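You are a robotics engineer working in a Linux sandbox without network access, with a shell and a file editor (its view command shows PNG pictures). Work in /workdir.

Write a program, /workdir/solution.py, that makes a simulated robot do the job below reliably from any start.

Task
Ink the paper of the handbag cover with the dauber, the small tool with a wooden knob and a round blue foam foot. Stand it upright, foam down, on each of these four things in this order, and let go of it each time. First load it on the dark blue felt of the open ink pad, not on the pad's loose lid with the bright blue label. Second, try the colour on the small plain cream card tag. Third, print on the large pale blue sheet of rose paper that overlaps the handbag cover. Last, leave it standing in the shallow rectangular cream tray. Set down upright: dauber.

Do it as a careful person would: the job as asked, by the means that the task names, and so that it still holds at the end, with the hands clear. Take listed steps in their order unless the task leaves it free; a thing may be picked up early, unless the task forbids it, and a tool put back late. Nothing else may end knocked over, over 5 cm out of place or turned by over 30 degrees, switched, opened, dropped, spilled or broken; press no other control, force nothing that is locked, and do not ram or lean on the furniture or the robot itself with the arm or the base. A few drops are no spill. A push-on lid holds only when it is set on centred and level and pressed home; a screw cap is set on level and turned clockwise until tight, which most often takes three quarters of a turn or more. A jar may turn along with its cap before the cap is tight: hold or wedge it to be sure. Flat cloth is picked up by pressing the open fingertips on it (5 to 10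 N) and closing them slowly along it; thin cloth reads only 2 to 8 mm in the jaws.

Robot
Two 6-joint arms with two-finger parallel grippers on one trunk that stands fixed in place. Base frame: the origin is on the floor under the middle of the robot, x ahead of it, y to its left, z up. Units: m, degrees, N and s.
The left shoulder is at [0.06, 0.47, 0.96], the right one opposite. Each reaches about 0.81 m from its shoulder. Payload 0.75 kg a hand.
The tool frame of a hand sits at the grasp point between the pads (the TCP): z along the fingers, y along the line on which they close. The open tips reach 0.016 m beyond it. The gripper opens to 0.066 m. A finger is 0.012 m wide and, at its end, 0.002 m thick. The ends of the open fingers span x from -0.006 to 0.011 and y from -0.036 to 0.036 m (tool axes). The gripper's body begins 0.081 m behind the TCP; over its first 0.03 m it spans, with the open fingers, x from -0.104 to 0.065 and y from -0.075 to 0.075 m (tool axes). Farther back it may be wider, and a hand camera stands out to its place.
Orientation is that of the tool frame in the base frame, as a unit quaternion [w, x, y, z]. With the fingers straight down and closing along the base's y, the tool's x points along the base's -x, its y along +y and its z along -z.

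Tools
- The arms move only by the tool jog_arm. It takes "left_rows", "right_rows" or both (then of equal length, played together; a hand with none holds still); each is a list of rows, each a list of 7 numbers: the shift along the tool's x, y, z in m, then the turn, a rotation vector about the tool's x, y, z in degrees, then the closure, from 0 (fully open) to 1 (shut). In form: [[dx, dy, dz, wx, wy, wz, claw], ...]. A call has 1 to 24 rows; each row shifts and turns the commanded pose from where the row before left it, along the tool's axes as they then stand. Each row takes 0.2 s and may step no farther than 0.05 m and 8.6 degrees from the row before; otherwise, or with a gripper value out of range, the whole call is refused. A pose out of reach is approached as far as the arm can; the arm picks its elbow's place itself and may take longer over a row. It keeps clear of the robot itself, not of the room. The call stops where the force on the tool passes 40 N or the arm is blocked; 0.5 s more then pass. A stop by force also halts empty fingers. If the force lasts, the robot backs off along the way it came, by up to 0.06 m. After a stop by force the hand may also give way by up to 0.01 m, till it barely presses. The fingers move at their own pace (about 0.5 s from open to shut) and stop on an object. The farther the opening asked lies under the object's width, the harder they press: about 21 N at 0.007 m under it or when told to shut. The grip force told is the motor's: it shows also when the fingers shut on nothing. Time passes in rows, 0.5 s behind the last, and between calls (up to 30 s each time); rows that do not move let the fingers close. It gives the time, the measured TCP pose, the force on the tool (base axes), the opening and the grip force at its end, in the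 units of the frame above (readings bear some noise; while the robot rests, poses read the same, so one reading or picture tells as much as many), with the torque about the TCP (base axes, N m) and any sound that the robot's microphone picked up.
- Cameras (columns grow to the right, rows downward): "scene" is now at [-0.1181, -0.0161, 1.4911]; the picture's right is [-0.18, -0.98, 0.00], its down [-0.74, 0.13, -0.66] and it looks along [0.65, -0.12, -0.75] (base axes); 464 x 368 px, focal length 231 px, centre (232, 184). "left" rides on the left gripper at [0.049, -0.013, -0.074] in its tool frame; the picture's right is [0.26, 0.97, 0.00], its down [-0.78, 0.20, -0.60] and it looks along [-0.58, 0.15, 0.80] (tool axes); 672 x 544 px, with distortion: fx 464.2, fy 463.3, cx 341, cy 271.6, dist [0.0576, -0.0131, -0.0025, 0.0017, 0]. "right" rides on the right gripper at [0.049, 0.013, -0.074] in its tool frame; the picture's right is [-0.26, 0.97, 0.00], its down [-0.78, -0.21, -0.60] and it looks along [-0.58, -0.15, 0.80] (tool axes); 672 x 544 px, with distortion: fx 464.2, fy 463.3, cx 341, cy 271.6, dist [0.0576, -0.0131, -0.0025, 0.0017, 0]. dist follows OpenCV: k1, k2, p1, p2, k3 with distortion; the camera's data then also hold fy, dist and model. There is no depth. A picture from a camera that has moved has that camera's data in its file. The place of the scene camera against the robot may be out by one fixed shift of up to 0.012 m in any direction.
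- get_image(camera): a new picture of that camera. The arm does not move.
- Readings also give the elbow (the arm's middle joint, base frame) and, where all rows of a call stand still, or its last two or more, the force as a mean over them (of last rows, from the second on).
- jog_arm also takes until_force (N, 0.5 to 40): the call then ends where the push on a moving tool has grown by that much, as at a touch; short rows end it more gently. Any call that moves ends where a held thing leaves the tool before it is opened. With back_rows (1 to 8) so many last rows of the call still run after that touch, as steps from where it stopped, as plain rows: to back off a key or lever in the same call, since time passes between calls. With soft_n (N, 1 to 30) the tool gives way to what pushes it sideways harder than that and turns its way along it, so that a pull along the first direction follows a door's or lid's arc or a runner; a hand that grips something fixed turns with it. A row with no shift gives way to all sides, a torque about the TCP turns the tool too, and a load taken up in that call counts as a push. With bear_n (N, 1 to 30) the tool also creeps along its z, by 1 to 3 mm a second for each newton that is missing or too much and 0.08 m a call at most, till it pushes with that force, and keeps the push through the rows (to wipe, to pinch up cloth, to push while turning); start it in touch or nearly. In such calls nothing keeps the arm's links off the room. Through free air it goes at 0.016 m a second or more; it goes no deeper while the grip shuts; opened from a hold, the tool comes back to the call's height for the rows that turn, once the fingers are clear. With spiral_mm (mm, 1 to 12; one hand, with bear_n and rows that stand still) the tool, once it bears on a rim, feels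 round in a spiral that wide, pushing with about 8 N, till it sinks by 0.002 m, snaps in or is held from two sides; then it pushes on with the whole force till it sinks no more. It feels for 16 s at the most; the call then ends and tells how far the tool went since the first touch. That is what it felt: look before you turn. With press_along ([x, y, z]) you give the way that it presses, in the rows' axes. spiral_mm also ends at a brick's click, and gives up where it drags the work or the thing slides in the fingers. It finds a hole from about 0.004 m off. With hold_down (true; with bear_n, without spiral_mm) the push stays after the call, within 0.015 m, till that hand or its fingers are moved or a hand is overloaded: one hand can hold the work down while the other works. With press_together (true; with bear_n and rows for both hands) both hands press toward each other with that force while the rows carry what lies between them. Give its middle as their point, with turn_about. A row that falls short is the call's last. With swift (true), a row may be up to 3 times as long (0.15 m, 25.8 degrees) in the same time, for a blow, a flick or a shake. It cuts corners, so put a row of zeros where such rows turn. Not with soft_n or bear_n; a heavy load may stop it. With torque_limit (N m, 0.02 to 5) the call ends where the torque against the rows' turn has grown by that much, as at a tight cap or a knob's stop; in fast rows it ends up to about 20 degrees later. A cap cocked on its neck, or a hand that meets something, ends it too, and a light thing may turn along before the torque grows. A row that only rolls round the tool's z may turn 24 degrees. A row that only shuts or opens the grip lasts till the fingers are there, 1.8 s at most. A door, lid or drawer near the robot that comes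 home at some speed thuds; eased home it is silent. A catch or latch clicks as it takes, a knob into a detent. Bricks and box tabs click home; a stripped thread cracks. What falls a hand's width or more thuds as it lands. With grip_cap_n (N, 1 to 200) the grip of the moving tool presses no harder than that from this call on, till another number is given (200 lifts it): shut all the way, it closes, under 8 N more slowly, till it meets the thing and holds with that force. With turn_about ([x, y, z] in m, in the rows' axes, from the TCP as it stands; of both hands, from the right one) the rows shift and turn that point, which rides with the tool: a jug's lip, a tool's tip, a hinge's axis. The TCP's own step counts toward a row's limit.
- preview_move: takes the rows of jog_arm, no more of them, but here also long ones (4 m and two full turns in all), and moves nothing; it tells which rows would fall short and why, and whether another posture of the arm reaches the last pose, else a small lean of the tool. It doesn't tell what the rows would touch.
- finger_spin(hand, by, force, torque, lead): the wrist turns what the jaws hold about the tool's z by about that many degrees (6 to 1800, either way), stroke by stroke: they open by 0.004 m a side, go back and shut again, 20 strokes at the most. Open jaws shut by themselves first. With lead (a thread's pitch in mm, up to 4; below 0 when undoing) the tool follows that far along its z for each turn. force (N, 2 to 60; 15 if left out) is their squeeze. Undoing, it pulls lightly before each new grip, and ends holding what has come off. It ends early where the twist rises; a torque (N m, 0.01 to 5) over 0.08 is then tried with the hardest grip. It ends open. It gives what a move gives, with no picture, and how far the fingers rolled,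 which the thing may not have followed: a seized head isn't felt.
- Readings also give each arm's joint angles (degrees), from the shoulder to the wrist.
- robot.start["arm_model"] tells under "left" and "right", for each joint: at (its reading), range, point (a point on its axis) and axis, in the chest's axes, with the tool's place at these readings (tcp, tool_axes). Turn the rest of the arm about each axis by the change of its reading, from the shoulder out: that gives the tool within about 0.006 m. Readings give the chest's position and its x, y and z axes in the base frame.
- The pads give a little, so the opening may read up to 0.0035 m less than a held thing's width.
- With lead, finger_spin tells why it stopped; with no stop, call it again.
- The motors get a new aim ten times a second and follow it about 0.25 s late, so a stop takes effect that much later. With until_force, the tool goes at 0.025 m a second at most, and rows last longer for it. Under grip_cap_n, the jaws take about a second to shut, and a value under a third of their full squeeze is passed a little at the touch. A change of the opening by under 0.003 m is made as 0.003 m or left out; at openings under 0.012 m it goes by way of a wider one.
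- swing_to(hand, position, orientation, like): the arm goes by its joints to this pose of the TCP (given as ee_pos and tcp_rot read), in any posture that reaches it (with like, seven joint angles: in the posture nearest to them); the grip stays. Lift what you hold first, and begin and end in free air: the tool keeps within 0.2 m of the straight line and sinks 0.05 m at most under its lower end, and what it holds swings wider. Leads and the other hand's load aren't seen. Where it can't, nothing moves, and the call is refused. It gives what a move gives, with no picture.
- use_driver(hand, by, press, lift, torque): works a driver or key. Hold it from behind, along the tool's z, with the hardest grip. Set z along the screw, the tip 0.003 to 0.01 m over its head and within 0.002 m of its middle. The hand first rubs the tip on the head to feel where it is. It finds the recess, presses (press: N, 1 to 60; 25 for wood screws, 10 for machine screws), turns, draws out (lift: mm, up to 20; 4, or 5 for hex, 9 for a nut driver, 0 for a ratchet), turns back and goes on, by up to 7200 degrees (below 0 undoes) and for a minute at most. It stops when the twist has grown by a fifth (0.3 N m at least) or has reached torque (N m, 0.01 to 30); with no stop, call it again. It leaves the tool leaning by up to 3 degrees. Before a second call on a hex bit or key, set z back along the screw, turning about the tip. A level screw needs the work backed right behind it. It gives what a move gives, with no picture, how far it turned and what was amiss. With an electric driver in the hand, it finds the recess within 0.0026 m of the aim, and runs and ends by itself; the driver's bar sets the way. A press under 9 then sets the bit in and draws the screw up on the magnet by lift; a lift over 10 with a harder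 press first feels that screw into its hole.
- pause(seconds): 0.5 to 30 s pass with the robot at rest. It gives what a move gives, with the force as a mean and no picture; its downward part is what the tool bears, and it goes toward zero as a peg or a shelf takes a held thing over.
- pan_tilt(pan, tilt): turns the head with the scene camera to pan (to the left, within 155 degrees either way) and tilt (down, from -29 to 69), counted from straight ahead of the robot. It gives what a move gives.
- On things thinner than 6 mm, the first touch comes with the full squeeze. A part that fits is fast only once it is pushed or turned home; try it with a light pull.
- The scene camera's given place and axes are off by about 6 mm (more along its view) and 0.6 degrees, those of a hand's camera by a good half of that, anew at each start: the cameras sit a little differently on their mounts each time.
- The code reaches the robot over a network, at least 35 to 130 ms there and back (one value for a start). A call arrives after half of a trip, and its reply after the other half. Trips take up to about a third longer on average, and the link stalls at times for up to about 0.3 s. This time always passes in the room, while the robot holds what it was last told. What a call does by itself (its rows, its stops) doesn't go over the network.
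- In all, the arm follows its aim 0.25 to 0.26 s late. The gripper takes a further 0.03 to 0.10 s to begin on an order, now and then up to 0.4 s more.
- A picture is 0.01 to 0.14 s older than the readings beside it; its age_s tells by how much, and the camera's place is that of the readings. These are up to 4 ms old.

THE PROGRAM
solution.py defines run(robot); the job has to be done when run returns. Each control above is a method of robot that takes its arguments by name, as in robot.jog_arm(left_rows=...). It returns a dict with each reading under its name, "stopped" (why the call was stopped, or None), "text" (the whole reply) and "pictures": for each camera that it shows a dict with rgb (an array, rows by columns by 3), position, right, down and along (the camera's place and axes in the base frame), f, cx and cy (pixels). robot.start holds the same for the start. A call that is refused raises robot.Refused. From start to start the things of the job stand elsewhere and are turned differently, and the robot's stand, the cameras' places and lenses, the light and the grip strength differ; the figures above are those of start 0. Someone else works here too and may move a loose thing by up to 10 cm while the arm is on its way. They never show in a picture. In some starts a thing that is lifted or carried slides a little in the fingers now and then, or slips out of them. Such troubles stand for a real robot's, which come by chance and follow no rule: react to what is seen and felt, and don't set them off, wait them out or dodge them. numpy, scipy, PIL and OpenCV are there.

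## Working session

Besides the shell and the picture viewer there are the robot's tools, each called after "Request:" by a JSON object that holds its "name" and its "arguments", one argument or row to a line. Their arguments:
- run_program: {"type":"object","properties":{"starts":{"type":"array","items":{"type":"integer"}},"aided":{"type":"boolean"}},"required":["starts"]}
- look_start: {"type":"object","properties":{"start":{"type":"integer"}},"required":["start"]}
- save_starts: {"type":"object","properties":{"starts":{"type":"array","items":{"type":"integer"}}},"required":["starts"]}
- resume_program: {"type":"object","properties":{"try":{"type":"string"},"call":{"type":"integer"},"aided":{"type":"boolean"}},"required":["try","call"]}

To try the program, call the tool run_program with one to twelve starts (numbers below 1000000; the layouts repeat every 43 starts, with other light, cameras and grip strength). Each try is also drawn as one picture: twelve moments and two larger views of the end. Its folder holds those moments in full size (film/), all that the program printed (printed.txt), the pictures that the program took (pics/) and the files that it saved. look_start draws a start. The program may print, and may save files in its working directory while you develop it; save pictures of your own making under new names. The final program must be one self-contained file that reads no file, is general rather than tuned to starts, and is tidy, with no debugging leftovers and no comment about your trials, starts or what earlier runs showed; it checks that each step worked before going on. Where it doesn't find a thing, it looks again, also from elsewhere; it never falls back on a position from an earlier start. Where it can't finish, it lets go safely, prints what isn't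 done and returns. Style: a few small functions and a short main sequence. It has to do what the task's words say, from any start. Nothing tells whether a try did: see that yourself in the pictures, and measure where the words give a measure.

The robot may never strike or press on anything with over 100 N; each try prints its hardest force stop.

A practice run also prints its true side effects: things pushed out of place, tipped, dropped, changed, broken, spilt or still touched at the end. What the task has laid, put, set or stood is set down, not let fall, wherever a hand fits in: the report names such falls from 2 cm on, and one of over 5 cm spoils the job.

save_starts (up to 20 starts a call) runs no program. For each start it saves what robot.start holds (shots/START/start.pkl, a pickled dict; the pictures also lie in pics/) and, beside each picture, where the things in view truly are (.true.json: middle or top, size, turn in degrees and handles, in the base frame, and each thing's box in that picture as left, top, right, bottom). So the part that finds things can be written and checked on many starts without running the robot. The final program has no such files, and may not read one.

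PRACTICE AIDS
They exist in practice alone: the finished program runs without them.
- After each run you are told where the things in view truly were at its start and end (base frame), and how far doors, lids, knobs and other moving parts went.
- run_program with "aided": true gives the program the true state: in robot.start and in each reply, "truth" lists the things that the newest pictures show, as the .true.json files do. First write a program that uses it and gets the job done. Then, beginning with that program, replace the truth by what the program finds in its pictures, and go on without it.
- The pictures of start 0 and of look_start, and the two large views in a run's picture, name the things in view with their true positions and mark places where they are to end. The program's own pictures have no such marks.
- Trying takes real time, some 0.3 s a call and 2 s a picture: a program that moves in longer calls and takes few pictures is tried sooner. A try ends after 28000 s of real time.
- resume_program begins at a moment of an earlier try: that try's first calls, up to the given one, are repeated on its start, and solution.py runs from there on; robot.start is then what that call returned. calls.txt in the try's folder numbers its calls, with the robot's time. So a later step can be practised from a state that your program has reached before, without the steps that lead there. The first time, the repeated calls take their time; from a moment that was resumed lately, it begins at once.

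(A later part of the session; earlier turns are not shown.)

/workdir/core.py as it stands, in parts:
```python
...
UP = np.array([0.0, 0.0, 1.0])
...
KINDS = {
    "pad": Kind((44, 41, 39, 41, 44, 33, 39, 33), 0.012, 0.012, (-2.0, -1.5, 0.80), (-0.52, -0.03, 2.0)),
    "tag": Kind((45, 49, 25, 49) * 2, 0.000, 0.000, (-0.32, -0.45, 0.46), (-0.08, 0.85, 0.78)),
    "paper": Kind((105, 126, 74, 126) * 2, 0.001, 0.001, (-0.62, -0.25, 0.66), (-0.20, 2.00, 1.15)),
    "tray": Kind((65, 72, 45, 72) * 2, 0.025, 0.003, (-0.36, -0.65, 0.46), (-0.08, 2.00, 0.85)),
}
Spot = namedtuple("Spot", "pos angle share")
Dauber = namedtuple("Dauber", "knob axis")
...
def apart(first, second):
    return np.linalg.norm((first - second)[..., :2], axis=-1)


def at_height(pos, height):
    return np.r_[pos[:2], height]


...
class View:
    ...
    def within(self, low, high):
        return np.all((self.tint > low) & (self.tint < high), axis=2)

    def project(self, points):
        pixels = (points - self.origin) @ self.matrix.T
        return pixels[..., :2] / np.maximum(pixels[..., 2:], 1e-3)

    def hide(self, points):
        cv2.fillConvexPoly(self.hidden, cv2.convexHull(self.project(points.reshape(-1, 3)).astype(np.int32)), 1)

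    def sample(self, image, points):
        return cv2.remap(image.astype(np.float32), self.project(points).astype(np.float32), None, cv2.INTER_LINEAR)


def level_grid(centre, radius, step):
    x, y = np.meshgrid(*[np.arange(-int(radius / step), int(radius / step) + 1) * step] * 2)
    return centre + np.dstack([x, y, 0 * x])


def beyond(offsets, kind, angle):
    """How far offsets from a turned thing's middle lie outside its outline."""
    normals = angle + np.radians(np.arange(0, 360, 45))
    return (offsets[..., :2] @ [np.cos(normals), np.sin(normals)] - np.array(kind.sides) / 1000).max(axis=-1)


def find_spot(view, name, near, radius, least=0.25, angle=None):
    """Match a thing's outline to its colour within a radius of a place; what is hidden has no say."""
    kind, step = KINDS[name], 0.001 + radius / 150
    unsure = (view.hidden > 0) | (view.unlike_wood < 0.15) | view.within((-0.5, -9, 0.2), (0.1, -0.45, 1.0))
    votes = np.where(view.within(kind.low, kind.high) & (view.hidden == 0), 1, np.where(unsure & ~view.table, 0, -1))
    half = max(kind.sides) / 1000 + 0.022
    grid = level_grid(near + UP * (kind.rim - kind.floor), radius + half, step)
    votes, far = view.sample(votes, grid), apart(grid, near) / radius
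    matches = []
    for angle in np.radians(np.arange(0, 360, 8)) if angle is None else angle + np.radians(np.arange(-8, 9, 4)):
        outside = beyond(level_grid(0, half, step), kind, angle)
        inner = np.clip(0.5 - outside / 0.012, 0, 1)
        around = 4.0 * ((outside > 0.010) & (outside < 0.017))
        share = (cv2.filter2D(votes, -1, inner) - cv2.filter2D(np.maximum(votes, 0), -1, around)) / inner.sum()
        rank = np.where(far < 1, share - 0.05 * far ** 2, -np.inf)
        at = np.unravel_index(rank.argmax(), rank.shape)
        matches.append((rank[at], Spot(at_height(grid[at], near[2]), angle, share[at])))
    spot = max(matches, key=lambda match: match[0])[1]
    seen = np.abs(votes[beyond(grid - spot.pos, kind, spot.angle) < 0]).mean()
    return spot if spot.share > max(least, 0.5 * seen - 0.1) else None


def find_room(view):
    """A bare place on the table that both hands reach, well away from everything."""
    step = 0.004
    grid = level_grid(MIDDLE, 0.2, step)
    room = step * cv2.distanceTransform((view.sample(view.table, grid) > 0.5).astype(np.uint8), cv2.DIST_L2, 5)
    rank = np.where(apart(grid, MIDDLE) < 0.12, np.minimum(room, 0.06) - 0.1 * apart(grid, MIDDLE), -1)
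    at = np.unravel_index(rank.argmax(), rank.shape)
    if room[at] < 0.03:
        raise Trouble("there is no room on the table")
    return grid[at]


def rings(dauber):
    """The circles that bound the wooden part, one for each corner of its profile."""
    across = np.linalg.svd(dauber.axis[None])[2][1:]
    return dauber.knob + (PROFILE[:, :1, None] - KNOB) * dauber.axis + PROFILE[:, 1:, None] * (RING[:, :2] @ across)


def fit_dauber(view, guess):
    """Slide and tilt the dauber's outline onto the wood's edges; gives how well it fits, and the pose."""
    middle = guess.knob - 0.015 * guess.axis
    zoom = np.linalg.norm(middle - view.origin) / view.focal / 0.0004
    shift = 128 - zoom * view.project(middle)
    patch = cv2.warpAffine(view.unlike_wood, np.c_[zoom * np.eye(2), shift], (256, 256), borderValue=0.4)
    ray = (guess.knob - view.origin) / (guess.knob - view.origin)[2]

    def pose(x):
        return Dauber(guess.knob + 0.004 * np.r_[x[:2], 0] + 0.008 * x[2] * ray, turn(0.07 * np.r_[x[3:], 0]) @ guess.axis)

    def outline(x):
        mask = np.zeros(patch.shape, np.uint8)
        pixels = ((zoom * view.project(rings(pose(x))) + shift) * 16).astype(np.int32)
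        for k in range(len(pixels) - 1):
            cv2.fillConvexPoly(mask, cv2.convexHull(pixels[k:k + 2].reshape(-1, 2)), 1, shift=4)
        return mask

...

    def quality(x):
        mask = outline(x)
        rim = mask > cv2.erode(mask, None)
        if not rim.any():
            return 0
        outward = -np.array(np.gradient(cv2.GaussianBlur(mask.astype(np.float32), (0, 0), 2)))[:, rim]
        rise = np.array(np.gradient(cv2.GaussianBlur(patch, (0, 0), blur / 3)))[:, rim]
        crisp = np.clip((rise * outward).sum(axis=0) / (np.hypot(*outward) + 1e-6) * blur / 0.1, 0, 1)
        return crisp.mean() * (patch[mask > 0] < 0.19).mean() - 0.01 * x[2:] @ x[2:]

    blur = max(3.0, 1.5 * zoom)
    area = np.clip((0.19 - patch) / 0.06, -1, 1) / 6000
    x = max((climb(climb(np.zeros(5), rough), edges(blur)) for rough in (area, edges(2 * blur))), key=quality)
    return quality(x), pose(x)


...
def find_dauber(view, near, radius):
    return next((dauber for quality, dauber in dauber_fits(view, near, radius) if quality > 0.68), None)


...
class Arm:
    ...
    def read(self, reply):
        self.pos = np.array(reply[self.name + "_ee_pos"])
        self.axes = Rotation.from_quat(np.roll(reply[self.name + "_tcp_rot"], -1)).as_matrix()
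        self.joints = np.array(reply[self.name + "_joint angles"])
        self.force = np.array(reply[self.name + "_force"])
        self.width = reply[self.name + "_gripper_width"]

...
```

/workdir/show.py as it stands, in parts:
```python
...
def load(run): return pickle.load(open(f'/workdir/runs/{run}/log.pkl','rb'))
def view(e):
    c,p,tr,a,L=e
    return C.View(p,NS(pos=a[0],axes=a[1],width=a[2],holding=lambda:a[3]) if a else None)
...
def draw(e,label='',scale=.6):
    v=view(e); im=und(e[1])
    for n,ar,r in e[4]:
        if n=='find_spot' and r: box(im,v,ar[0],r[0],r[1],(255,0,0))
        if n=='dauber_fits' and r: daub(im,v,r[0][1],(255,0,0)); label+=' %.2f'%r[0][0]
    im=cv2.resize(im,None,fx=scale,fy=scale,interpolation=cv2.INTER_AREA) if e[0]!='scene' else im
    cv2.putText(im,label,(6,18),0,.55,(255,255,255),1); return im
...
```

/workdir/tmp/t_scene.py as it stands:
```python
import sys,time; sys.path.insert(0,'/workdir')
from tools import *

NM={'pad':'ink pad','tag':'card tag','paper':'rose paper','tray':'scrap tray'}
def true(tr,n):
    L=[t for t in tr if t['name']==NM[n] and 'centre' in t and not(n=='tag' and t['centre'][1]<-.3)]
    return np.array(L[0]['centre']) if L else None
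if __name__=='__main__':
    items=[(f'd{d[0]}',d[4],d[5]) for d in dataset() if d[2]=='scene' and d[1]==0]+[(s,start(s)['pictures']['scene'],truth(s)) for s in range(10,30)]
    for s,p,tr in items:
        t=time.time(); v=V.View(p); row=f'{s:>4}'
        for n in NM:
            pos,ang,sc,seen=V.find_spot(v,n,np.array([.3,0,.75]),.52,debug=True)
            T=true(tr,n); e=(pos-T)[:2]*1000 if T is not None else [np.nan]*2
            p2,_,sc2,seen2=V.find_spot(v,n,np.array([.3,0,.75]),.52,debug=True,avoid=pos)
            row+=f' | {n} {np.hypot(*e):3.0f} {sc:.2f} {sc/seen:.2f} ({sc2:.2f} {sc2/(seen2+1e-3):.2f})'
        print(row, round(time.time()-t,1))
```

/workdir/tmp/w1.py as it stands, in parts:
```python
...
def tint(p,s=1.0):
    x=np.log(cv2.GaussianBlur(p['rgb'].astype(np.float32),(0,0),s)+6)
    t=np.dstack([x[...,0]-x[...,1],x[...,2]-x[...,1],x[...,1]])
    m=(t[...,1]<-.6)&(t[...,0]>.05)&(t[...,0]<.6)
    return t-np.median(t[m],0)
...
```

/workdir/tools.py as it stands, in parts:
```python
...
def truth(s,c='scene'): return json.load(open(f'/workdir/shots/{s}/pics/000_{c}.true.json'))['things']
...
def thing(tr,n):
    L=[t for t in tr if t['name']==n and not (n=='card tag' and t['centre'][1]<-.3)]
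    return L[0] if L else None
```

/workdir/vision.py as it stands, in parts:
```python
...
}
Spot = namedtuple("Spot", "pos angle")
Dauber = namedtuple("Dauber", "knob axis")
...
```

```bash
cd /workdir && cat > tmp/t_spot.py <<'E'
import sys,glob,pickle,os; sys.path.insert(0,'/workdir'); sys.path.insert(0,'/workdir/tmp')
import numpy as np, cv2, core as C, show
from core import *
from tools import thing,grid as G,truth
from t_scene import true
from multiprocessing import Pool
cv2.setNumThreads(1)
GAP={'pad':.010,'tag':.003,'paper':.003,'tray':.008}
def find(view,name,near,radius,angle=None,play=8,K=1.0,NEG=1.0):
    kind, step = KINDS[name], 0.001 + radius / 150
    half = max(kind.sides) / 1000 + 0.022
    grid = level_grid(near + UP * (kind.rim - kind.floor), radius + half, step)
    unsure = (view.unlike_wood < 0.15) | view.within((-0.5, -9, 0.2), (0.1, -0.45, 1.0))
    shown=view.hidden==0
    thing_, table, sure = (view.sample(m & shown, grid) for m in (view.within(kind.low, kind.high), view.table, ~unsure))
    on=np.maximum.accumulate(table.sum(axis=0)*step>0.015)
    thing_=thing_*on
    inside=thing_-NEG*np.maximum(table,sure*on-thing_); outside_=table-thing_
    far=apart(grid, near) / radius
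    matches=[]
    for a in np.radians(np.arange(0, 360, 6)) if angle is None else angle + np.radians(np.arange(-play, play+1, 4)):
        o = beyond(level_grid(0, half, step), kind, a)
        inner = np.clip(0.5 - o / 0.006, 0, 1); ring=1.0*((o>GAP[name])&(o<GAP[name]+.01))
        share=cv2.filter2D(inside,-1,inner/inner.sum()); rs=cv2.filter2D(outside_,-1,ring/ring.sum())
        rank=np.where(far<1,share+K*rs-0.05*far**2,-np.inf); at=np.unravel_index(rank.argmax(),rank.shape)
        matches.append((rank[at],Spot(at_height(grid[at], near[2]),a,share[at]),rs[at]))
    r,spot,rs=max(matches,key=lambda m:m[0])
    m=beyond(grid - spot.pos, kind, spot.angle) < 0
    return spot,rs,np.abs(inside[m]).mean()
def one(args):
    run,kw=args; out=[]; prev=None;k=0; s=int(run.split('start')[1]); L=show.load(run); ang={}
    for i,e in enumerate(L):
        for n,ar,r in e[4]:
            if n!='find_spot': continue
            name=ar[0]; v=show.view(e); ar=list(ar); T=true(e[2] or [],name); D=thing(e[2],'ink dauber') if e[2] else None
            if T is None: T=true(L[0][2] or (truth(s) if s<30 else []),name); D=None
            if e[0]=='scene':
                if i: continue
                kind='scene'; R=find(v,name,ar[1],ar[2],**kw); ang[name]=R[0].angle; D=None
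            elif not e[3][3]:
                if ar[2]>.1: continue
                Dd=[x for x in e[4] if x[0]=='dauber_fits'][0][2][0][1]; v.hide(rings(Dauber(*Dd))); kind='check'; foot=ar[1]; R=find(v,name,ar[1],ar[2],**kw)
            else:
                k=0 if ar[2]>.1 else k+1; kind=['behind','over','near'][min(k,2)]; foot=e[3][0]
                if T is None or apart(T,ar[1])>.05: continue
                R=find(v,name,prev.pos,.015,prev.angle,**kw) if k else find(v,name,ar[1],.14,ang[name] if name=='paper' else None,**kw); prev=R[0]
            if T is None: continue
            sp=R[0]
            err=np.hypot(*((sp.pos-foot)-(T-D['centre']))[:2])*1000 if D else np.nan
            out.append((name,kind,err,apart(sp.pos,T)*1000,sp.share,R[1],R[2],run,i,sp))
    return out
if __name__=='__main__':
  runs=[d.split('/')[-1] for p in sys.argv[1].split(',') for d in sorted(glob.glob('/workdir/runs/'+p))]
  for kw in eval(sys.argv[2]):
    R=sum(Pool(2).map(one,[(r,kw) for r in runs]),[]); print(kw)
    for name in KINDS:
        for kind in('scene','behind','over','near','check'):
            A=np.array([r[2:7] for r in R if r[:2]==(name,kind)],float); e=A[~np.isnan(A[:,0]),0]
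            print(f'{name:5} {kind:6} n{len(A):3} rel {e.mean() if len(e) else 0:4.1f} {e.max() if len(e) else 0:4.1f} abs {A[:,1].mean():4.1f} {A[:,1].max():4.1f} share {A[:,2].min():.2f} ring {A[:,3].min():.2f} sum {(A[:,2]+A[:,3]).min():.2f} cons {(A[:,2]/A[:,4]).min():.2f}')
  ims=[]
  for r in sorted([r for r in R if r[1]!='scene'],key=lambda r:-(r[2] if r[2]==r[2] else r[3]-6))[:8]:
    e=list(show.load(r[7])[r[8]]); e[4]=[('find_spot',[r[0]],r[9])]; ims.append(show.draw(e,f'{r[7][4:]} {r[8]} {r[1]} {r[2]:.0f} {r[3]:.0f}'))
  G(ims,4,'/workdir/tmp/a.png')
E
time python tmp/t_spot.py '010_*,011_*' '[dict(K=1.),dict(K=.5,NEG=2.)]' 2>&1 | grep -v Warn
```

```text
{'K': 1.0}
pad   scene  n 20 rel  0.0  0.0 abs 10.3 22.8 share 0.35 ring 0.72 sum 1.07 cons 0.44
pad   behind n 24 rel  6.3 15.2 abs 10.3 20.6 share 0.24 ring 0.41 sum 0.73 cons 0.66
pad   over   n 22 rel  5.3 11.9 abs  7.0 16.6 share -0.03 ring 0.28 sum 0.32 cons -0.23
pad   near   n 18 rel  6.3 16.1 abs  8.2 19.8 share -0.04 ring 0.28 sum 0.34 cons -0.34
pad   check  n 16 rel  6.0  8.5 abs  6.1 18.2 share 0.38 ring 0.66 sum 1.10 cons 0.64
tag   scene  n 20 rel  0.0  0.0 abs 11.9 23.6 share 0.74 ring 0.58 sum 1.33 cons 0.92
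tag   behind n 17 rel  3.7  6.2 abs  5.3 12.6 share 0.30 ring 0.36 sum 0.67 cons 0.79
tag   over   n 14 rel  7.7 14.1 abs  7.9 20.4 share -0.03 ring 0.26 sum 0.28 cons -2.69
tag   near   n 14 rel  8.0 14.2 abs  7.5 19.8 share -0.03 ring 0.30 sum 0.32 cons -1.15
tag   check  n 13 rel  2.2  3.5 abs  5.6 11.7 share 0.57 ring 0.70 sum 1.31 cons 0.86
paper scene  n 20 rel  0.0  0.0 abs 53.8 143.4 share 0.74 ring 0.08 sum 0.93 cons 0.82
paper behind n 12 rel 26.2 40.3 abs 24.3 48.6 share 0.34 ring 0.09 sum 0.46 cons 0.90
paper over   n 12 rel 26.6 44.2 abs 24.6 48.4 share 0.18 ring 0.17 sum 0.35 cons 0.90
paper near   n 12 rel 27.4 43.4 abs 25.0 47.3 share 0.21 ring 0.11 sum 0.38 cons 0.95
paper check  n 12 rel  2.6  3.3 abs  5.5 11.7 share 0.65 ring 0.14 sum 0.81 cons 0.97
tray  scene  n 16 rel  0.0  0.0 abs  8.5 18.3 share 0.96 ring 0.60 sum 1.58 cons 0.99
tray  behind n  9 rel  5.2  9.8 abs 11.3 28.7 share 0.39 ring 0.26 sum 0.75 cons 0.91
tray  over   n  9 rel  4.8  6.0 abs  8.0 15.0 share 0.10 ring 0.28 sum 0.44 cons 0.54
tray  near   n  9 rel  4.1  6.1 abs  8.4 13.1 share 0.20 ring 0.33 sum 0.53 cons 0.67
tray  check  n  9 rel  6.9 10.3 abs  6.7 13.5 share 0.63 ring 0.45 sum 1.07 cons 0.93
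{'K': 0.5, 'NEG': 2.0}
pad   scene  n 20 rel  0.0  0.0 abs 10.4 16.6 share 0.07 ring 0.67 sum 0.79 cons 0.07
pad   behind n 24 rel  5.2 10.5 abs 10.3 20.6 share 0.24 ring 0.39 sum 0.71 cons 0.77
pad   over   n 22 rel  3.5  9.5 abs  6.7 18.7 share -0.02 ring 0.21 sum 0.27 cons -0.27
pad   near   n 18 rel  3.4  9.9 abs  5.9 13.7 share -0.02 ring 0.25 sum 0.32 cons -0.20
pad   check  n 16 rel  4.9  5.7 abs  5.4 11.0 share 0.38 ring 0.66 sum 1.04 cons 0.66
tag   scene  n 20 rel  0.0  0.0 abs 11.6 23.6 share 0.72 ring 0.57 sum 1.30 cons 0.84
tag   behind n 17 rel  3.5  8.1 abs  6.4 12.6 share 0.31 ring 0.34 sum 0.64 cons 0.78
tag   over   n 14 rel  3.1  6.3 abs  5.6 18.2 share -0.02 ring 0.25 sum 0.25 cons -3.57
tag   near   n 14 rel  2.7  4.7 abs  4.8 10.6 share -0.02 ring 0.27 sum 0.31 cons -2.04
tag   check  n 13 rel  2.0  3.1 abs  5.3 11.7 share 0.52 ring 0.69 sum 1.29 cons 0.77
paper scene  n 20 rel  0.0  0.0 abs 12.2 22.3 share 0.90 ring -0.12 sum 0.80 cons 0.92
paper behind n 12 rel  7.0 13.6 abs  8.2 18.7 share 0.34 ring 0.10 sum 0.56 cons 0.80
paper over   n 12 rel  6.5  9.8 abs  6.2 11.9 share 0.25 ring 0.25 sum 0.53 cons 0.81
paper near   n 12 rel  7.7 12.5 abs  6.5 11.9 share 0.24 ring 0.21 sum 0.50 cons 0.81
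paper check  n 12 rel  2.6  3.3 abs  5.5 11.7 share 0.64 ring 0.14 sum 0.80 cons 0.95
tray  scene  n 16 rel  0.0  0.0 abs  8.5 18.3 share 0.96 ring 0.60 sum 1.58 cons 0.98
tray  behind n  9 rel  4.2  8.0 abs 11.3 26.1 share 0.38 ring 0.23 sum 0.73 cons 0.85
tray  over   n  9 rel  4.2  7.2 abs  7.8 13.8 share 0.10 ring 0.28 sum 0.42 cons 0.71
tray  near   n  9 rel  3.6  7.4 abs  7.8 12.5 share 0.17 ring 0.30 sum 0.48 cons 0.58
tray  check  n  9 rel  6.1  9.0 abs  6.5 14.2 share 0.61 ring 0.45 sum 1.06 cons 0.91
real	2m9.650s
user	3m53.289s
sys	0m1.364s
```

View /workdir/tmp/a.png

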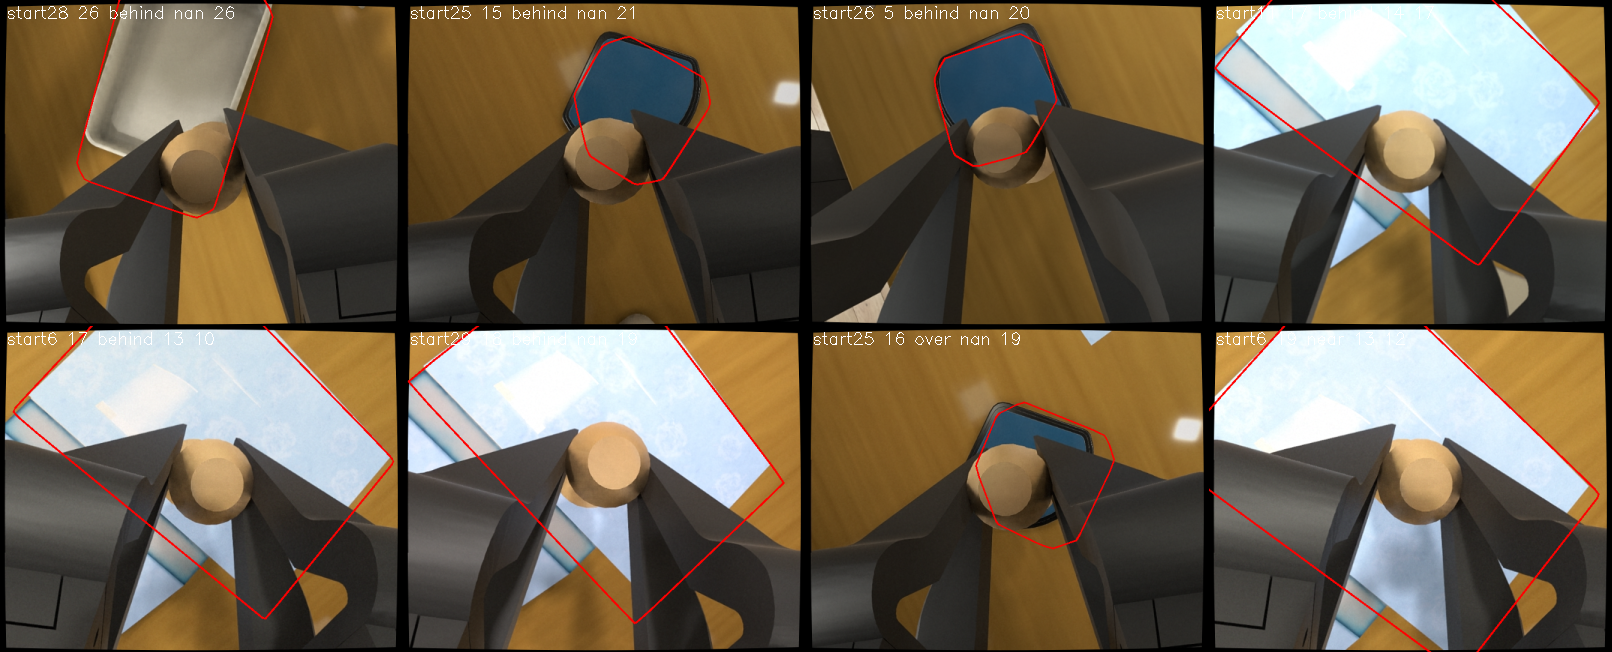

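```bash
cd /workdir && python - <<'E'
s=open('tmp/t_spot.py').read()
s=s.replace("K=1.0,NEG=1.0):","K=.5,NEG=2.0,gap=None,T=1.,shrink=0):")
s=s.replace("inside=thing_-NEG*np.maximum(table,sure*on-thing_); outside_=table-thing_","inside=thing_-NEG*table; outside_=table-T*thing_; g=GAP[name] if gap is None else gap")
s=s.replace("kind, a)\n        inner","kind, a)+shrink\n        inner").replace("(o>GAP[name])&(o<GAP[name]+.01)","(o>g)&(o<g+.01)")
s=s.replace("""for kind in('scene','behind','over','near','check'):""","""print(name.ljust(5),end='')
        for kind in('scene','behind','over','near','check'):""")
s=s.replace("""print(f'{name:5} {kind:6} n{len(A):3} rel {e.mean() if len(e) else 0:4.1f} {e.max() if len(e) else 0:4.1f} abs {A[:,1].mean():4.1f} {A[:,1].max():4.1f} share {A[:,2].min():.2f} ring {A[:,3].min():.2f} sum {(A[:,2]+A[:,3]).min():.2f} cons {(A[:,2]/A[:,4]).min():.2f}')""",
"""print(f'|{kind[0]} {e.mean() if len(e) else 0:.0f}/{e.max() if len(e) else 0:2.0f} {A[:,1].mean():2.0f}/{A[:,1].max():2.0f} {A[:,2].min():5.2f} {A[:,3].min():5.2f}',end='\\n' if kind=='check' else '')""")
open('tmp/t_spot.py','w').write(s)
E
time python tmp/t_spot.py '010_*,011_*' '[dict(),dict(gap=.004),dict(gap=.004,K=.25,T=3.),dict(gap=.004,K=.25,T=3.,NEG=1.),dict(gap=.006,K=.25,T=3.,shrink=.002)]' 2>&1 | grep -v Warn
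```

```text
{}
pad  |s 0/ 0 10/17  0.63  0.75|b 4/10  9/22  0.27  0.40|o 3/ 5  5/10 -0.00  0.22|n 3/ 7  5/12  0.02  0.24|c 4/ 5  5/11  0.49  0.65
tag  |s 0/ 0 12/24  0.73  0.57|b 3/ 8  6/13  0.31  0.34|o 3/ 6  6/18 -0.02  0.25|n 3/ 5  5/11 -0.02  0.27|c 2/ 3  5/12  0.55  0.69
paper|s 0/ 0 11/23  0.94 -0.04|b 7/14  8/19  0.35  0.10|o 7/10  6/12  0.25  0.25|n 8/13  7/12  0.25  0.21|c 3/ 3  6/12  0.65  0.14
tray |s 0/ 0  8/18  0.96  0.60|b 4/ 8 12/26  0.38  0.23|o 4/ 7  8/14  0.10  0.28|n 4/ 7  8/13  0.17  0.30|c 6/ 9  7/14  0.63  0.45
{'gap': 0.004}
pad  |s 0/ 0 11/19  0.62  0.53|b 3/ 8  8/16  0.27  0.40|o 3/ 5  5/11 -0.00  0.19|n 3/ 4  4/ 9  0.03  0.19|c 3/ 4  5/11  0.49  0.64
tag  |s 0/ 0 12/24  0.73  0.60|b 3/ 8  6/13  0.30  0.35|o 3/ 6  5/10 -0.00  0.24|n 3/ 5  5/ 9 -0.01  0.26|c 2/ 3  5/12  0.55  0.70
paper|s 0/ 0 12/22  0.94 -0.04|b 7/14  8/20  0.34  0.10|o 7/10  6/12  0.25  0.26|n 8/13  6/12  0.25  0.21|c 3/ 5  5/10  0.65  0.13
tray |s 0/ 0  9/24  0.96  0.25|b 4/ 7 11/26  0.39  0.25|o 4/ 7  8/13  0.10  0.26|n 4/ 8  8/13  0.18  0.30|c 6/ 9  7/14  0.63  0.50
{'gap': 0.004, 'K': 0.25, 'T': 3.0}
pad  |s 0/ 0 10/17  0.62  0.46|b 3/ 8  8/17  0.28  0.40|o 3/ 4  5/12 -0.00  0.19|n 3/ 4  4/10  0.03  0.19|c 3/ 4  5/11  0.49  0.64
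tag  |s 0/ 0 11/20  0.73  0.40|b 3/ 8  6/13  0.31  0.31|o 2/ 4  5/ 9 -0.00  0.15|n 2/ 4  5/ 8 -0.00  0.22|c 2/ 3  5/12  0.55  0.61
paper|s 0/ 0 15/27  0.96 -0.78|b 7/14  8/19  0.35 -0.03|o 7/ 9  6/13  0.25  0.19|n 7/12  6/12  0.25  0.13|c 3/ 5  6/10  0.65 -0.18
tray |s 0/ 0  9/24  0.96 -0.21|b 4/ 7 11/26  0.39  0.25|o 4/ 7  8/13  0.10  0.26|n 4/ 8  8/12  0.18  0.24|c 6/ 9  6/14  0.63  0.50
{'gap': 0.004, 'K': 0.25, 'T': 3.0, 'NEG': 1.0}
pad  |s 0/ 0 11/18  0.62  0.52|b 3/ 8  8/16  0.28  0.40|o 3/ 4  5/11  0.01  0.19|n 3/ 4  5/ 9  0.03  0.19|c 3/ 4  5/11  0.50  0.64
tag  |s 0/ 0 11/20  0.75  0.40|b 3/ 8  6/13  0.32  0.31|o 3/ 5  4/ 9 -0.00  0.16|n 3/ 5  5/ 8 -0.00  0.22|c 2/ 3  5/12  0.58  0.61
paper|s 0/ 0 15/27  0.96 -0.78|b 8/14  8/17  0.36 -0.03|o 6/ 9  6/12  0.26  0.19|n 7/11  6/12  0.26  0.13|c 3/ 5  5/10  0.65 -0.18
tray |s 0/ 0  9/24  0.96 -0.21|b 4/ 6 11/26  0.40  0.26|o 4/ 6  7/13  0.11  0.27|n 4/ 7  8/12  0.20  0.29|c 6/10  7/14  0.64  0.50
{'gap': 0.006, 'K': 0.25, 'T': 3.0, 'shrink': 0.002}
pad  |s 0/ 0 10/17  0.69  0.47|b 3/ 7  7/16  0.31  0.41|o 3/ 5  5/11  0.02  0.19|n 3/ 6  5/11  0.04  0.19|c 3/ 4  5/11  0.54  0.65
tag  |s 0/ 0 11/20  0.83  0.48|b 3/ 6  6/11  0.35  0.29|o 4/ 6  4/ 9 -0.00  0.13|n 3/ 5  4/ 9 -0.00  0.22|c 3/ 4  5/11  0.61  0.61
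paper|s 0/ 0 15/27  0.97 -0.72|b 7/14  8/17  0.37 -0.03|o 6/ 8  6/11  0.26  0.18|n 6/ 9  6/10  0.26  0.12|c 4/ 5  5/10  0.66 -0.18
tray |s 0/ 0  9/24  0.98 -0.21|b 5/ 6 11/26  0.43  0.26|o 5/ 6  8/13  0.10  0.27|n 4/ 7  7/12  0.21  0.28|c 6/10  7/14  0.66  0.50
real	5m0.396s
user	9m0.836s
sys	0m3.284s
```

```bash
cd /workdir && python - <<'E'
s=open('core.py').read()
a=s.index('def find_spot'); b=s.index('def find_room')
s=s[:a]+'''def find_spot(view, name, near, radius, least, angle=None):
    """Match a thing's outline to its colour, with table round it, within a radius of a place."""
    kind, step = KINDS[name], 0.001 + radius / 150
    half = max(kind.sides) / 1000 + 0.018
    grid = level_grid(near + UP * (kind.rim - kind.floor), radius + half, step)
    table = view.sample(view.table, grid)
    past_edge = np.maximum.accumulate(table.sum(axis=0) * step > 0.015)
    thing = view.sample(view.within(kind.low, kind.high), grid) * past_edge
    far = apart(grid, near) / radius
    matches = []
    for angle in np.radians(np.arange(0, 360, 6)) if angle is None else angle + np.radians(np.arange(-8, 9, 4)):
        outside = beyond(level_grid(0, half, step), kind, angle)
        inner = np.clip(0.2 - outside / 0.006, 0, 1)
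        around = 1.0 * ((outside > 0.004) & (outside < 0.014))
        score = cv2.filter2D(thing - 2 * table, -1, inner) + cv2.filter2D(0.4 * table - 3 * thing, -1, around)
        score = np.where(far < 1, score / inner.sum() - 0.05 * far ** 2, -np.inf)
        matches.append((score.max(), Spot(at_height(grid[score == score.max()][0], near[2]), angle)))
    score, spot = max(matches, key=lambda match: match[0])
    return spot if score > least else None


'''+s[b:]
s=s.replace('Spot = namedtuple("Spot", "pos angle share")','Spot = namedtuple("Spot", "pos angle")')
s=s.replace('''        return cv2.remap(image.astype(np.float32), self.project(points).astype(np.float32), None, cv2.INTER_LINEAR)''',
'''        shown = (mask & (self.hidden == 0)).astype(np.float32)
        return cv2.remap(shown, self.project(points).astype(np.float32), None, cv2.INTER_LINEAR)''').replace("def sample(self, image, points):","def sample(self, mask, points):")
a=s.index('    def quality(x):'); b=s.index('    blur = max(3.0')
s=s[:a]+'''    def quality(x):
        mask = outline(x)
        rim = mask > cv2.erode(mask, None)
        if not rim.any():
            return 0
        inward, *rises = (np.array(np.gradient(cv2.GaussianBlur(image, (0, 0), width)))[:, rim] for image, width in
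                          ((mask.astype(np.float32), 2), (-patch / 0.06, blur / 3), (light / 0.12, blur / 3)))
        square = [np.clip((rise * inward).sum(axis=0) / (np.hypot(*inward) * np.hypot(*rise) + 1e-9), 0, 1) for rise in rises]
        crisp = np.max([np.minimum(np.hypot(*rise) * blur, 1) * cosine ** 8 for rise, cosine in zip(rises, square)], axis=0)
        return crisp.mean() * (patch[mask > 0] < 0.19).mean() - 0.01 * x[2:] @ x[2:]

'''+s[b:]
s=s.replace('''    patch = cv2.warpAffine(view.unlike_wood, np.c_[zoom * np.eye(2), shift], (256, 256), borderValue=0.4)
''','''    patch, light = (cv2.warpAffine(image, np.c_[zoom * np.eye(2), shift], (256, 256), borderValue=0.4)
                    for image in (view.unlike_wood, view.tint[..., 1]))
''')
s=s.replace("quality > 0.68","quality > 0.6")
open('core.py','w').write(s)
E
cat > tmp/t_spot2.py <<'E'
import sys,glob,pickle,os,copy; sys.path.insert(0,'/workdir'); sys.path.insert(0,'/workdir/tmp')
import numpy as np, cv2, core as C, show
from core import *
from tools import thing,grid as G,truth
from t_scene import true
from multiprocessing import Pool
cv2.setNumThreads(1)
src=open('/workdir/core.py').read(); a=src.index('def find_spot'); b=src.index('def find_room')
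exec(src[a:b].replace('return spot if score > least else None','return spot,score').replace('least, ',''))
find=find_spot
def absent(v,name,sp):
    v=copy.copy(v); v.hidden=v.hidden.copy(); k=KINDS[name]; g=level_grid(0,.16,.002); v.hide(g[beyond(g,k,sp.angle)<.006]+sp.pos+UP*(k.rim-k.floor)); return v
def one(run):
    out=[]; prev=None;k=0; s=int(run.split('start')[1]); L=show.load(run); ang={}
    for i,e in enumerate(L):
        for n,ar,r in e[4]:
            if n!='find_spot': continue
            name=ar[0]; v=show.view(e); ar=list(ar); T=true(e[2] or [],name); D=thing(e[2],'ink dauber') if e[2] else None
            if T is None: T=true(L[0][2] or truth(s%43),name); D=None
            rad=ar[2]
            if e[0]=='scene':
                if i: continue
                kind='scene'; R=find(v,name,ar[1],ar[2]); ang[name]=R[0].angle; D=None
            elif not e[3][3]:
                if ar[2]>.1: continue
                Dd=[x for x in e[4] if x[0]=='dauber_fits'][0][2][0][1]; v.hide(rings(Dauber(*Dd))); kind='check'; foot=ar[1]; R=find(v,name,ar[1],ar[2])
            else:
                k=0 if ar[2]>.1 else k+1; kind=['behind','over','near'][min(k,2)]; foot=e[3][0]
                if T is None or apart(T,ar[1])>.05: continue
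                R=find(v,name,prev.pos,.015,prev.angle) if k else find(v,name,ar[1],.14,ang[name] if name=='paper' else None); prev=R[0]
            if T is None: continue
            sp=R[0]; F=find(absent(v,name,sp),name,ar[1],rad) if kind in('scene','behind') else (sp,0)
            err=np.hypot(*((sp.pos-foot)-(T-D['centre']))[:2])*1000 if D else np.nan
            out.append((name,kind,err,apart(sp.pos,T)*1000,R[1],F[1],0,run,i,sp,F[0]))
    return out
if __name__=='__main__':
  runs=[d.split('/')[-1] for p in sys.argv[1].split(',') for d in sorted(glob.glob('/workdir/runs/'+p))]
  R=sum(Pool(2).map(one,runs),[])
  for name in KINDS:
        print(name.ljust(5),end='')
        for kind in('scene','behind','over','near','check'):
            A=np.array([r[2:7] for r in R if r[:2]==(name,kind)],float); e=A[~np.isnan(A[:,0]),0]
            print(f'|{kind[0]} {e.mean() if len(e) else 0:.0f}/{e.max() if len(e) else 0:2.0f} {A[:,1].mean():2.0f}/{A[:,1].max():2.0f} {A[:,2].min():5.2f}'+(f' f{A[:,3].max():.2f}' if kind in('scene','behind') else ''),end='\n' if kind=='check' else '')
  ims=[]
  for name in KINDS:
   for kind in ('scene','behind'):
    r=max([r for r in R if r[:2]==(name,kind)],key=lambda r:r[5])
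    e=list(show.load(r[7])[r[8]]); e[4]=[('find_spot',[r[0]],r[10])]; ims.append(show.draw(e,f'{r[7][4:]} {r[8]} false {name} {r[5]:.2f}'))
  G(ims,4,'/workdir/tmp/a.png')
E
time python tmp/t_spot2.py '010_*,011_*'
```

```text
pad  |s 0/ 0 10/17  0.83 f0.31|b 3/ 7  7/16  0.43 f0.16|o 3/ 5  5/11  0.10|n 3/ 6  5/11  0.14|c 3/ 4  5/11  0.72
tag  |s 0/ 0 12/22  0.91 f0.59|b 3/ 6  6/11  0.46 f0.40|o 4/ 5  4/ 9  0.06|n 3/ 5  5/ 9  0.10|c 3/ 3  5/11  0.76
paper|s 0/ 0 15/27  0.73 f0.59|b 7/13  8/17  0.39 f0.06|o 6/ 8  6/11  0.25|n 6/ 9  6/10  0.28|c 4/ 5  5/10  0.58
tray |s 0/ 0  8/22  0.75 f0.41|b 4/ 6 10/22  0.51 f0.07|o 5/ 6  7/13  0.17|n 4/ 7  7/11  0.24|c 6/10  7/14  0.75
real	1m48.264s
user	3m13.418s
sys	0m0.700s
```

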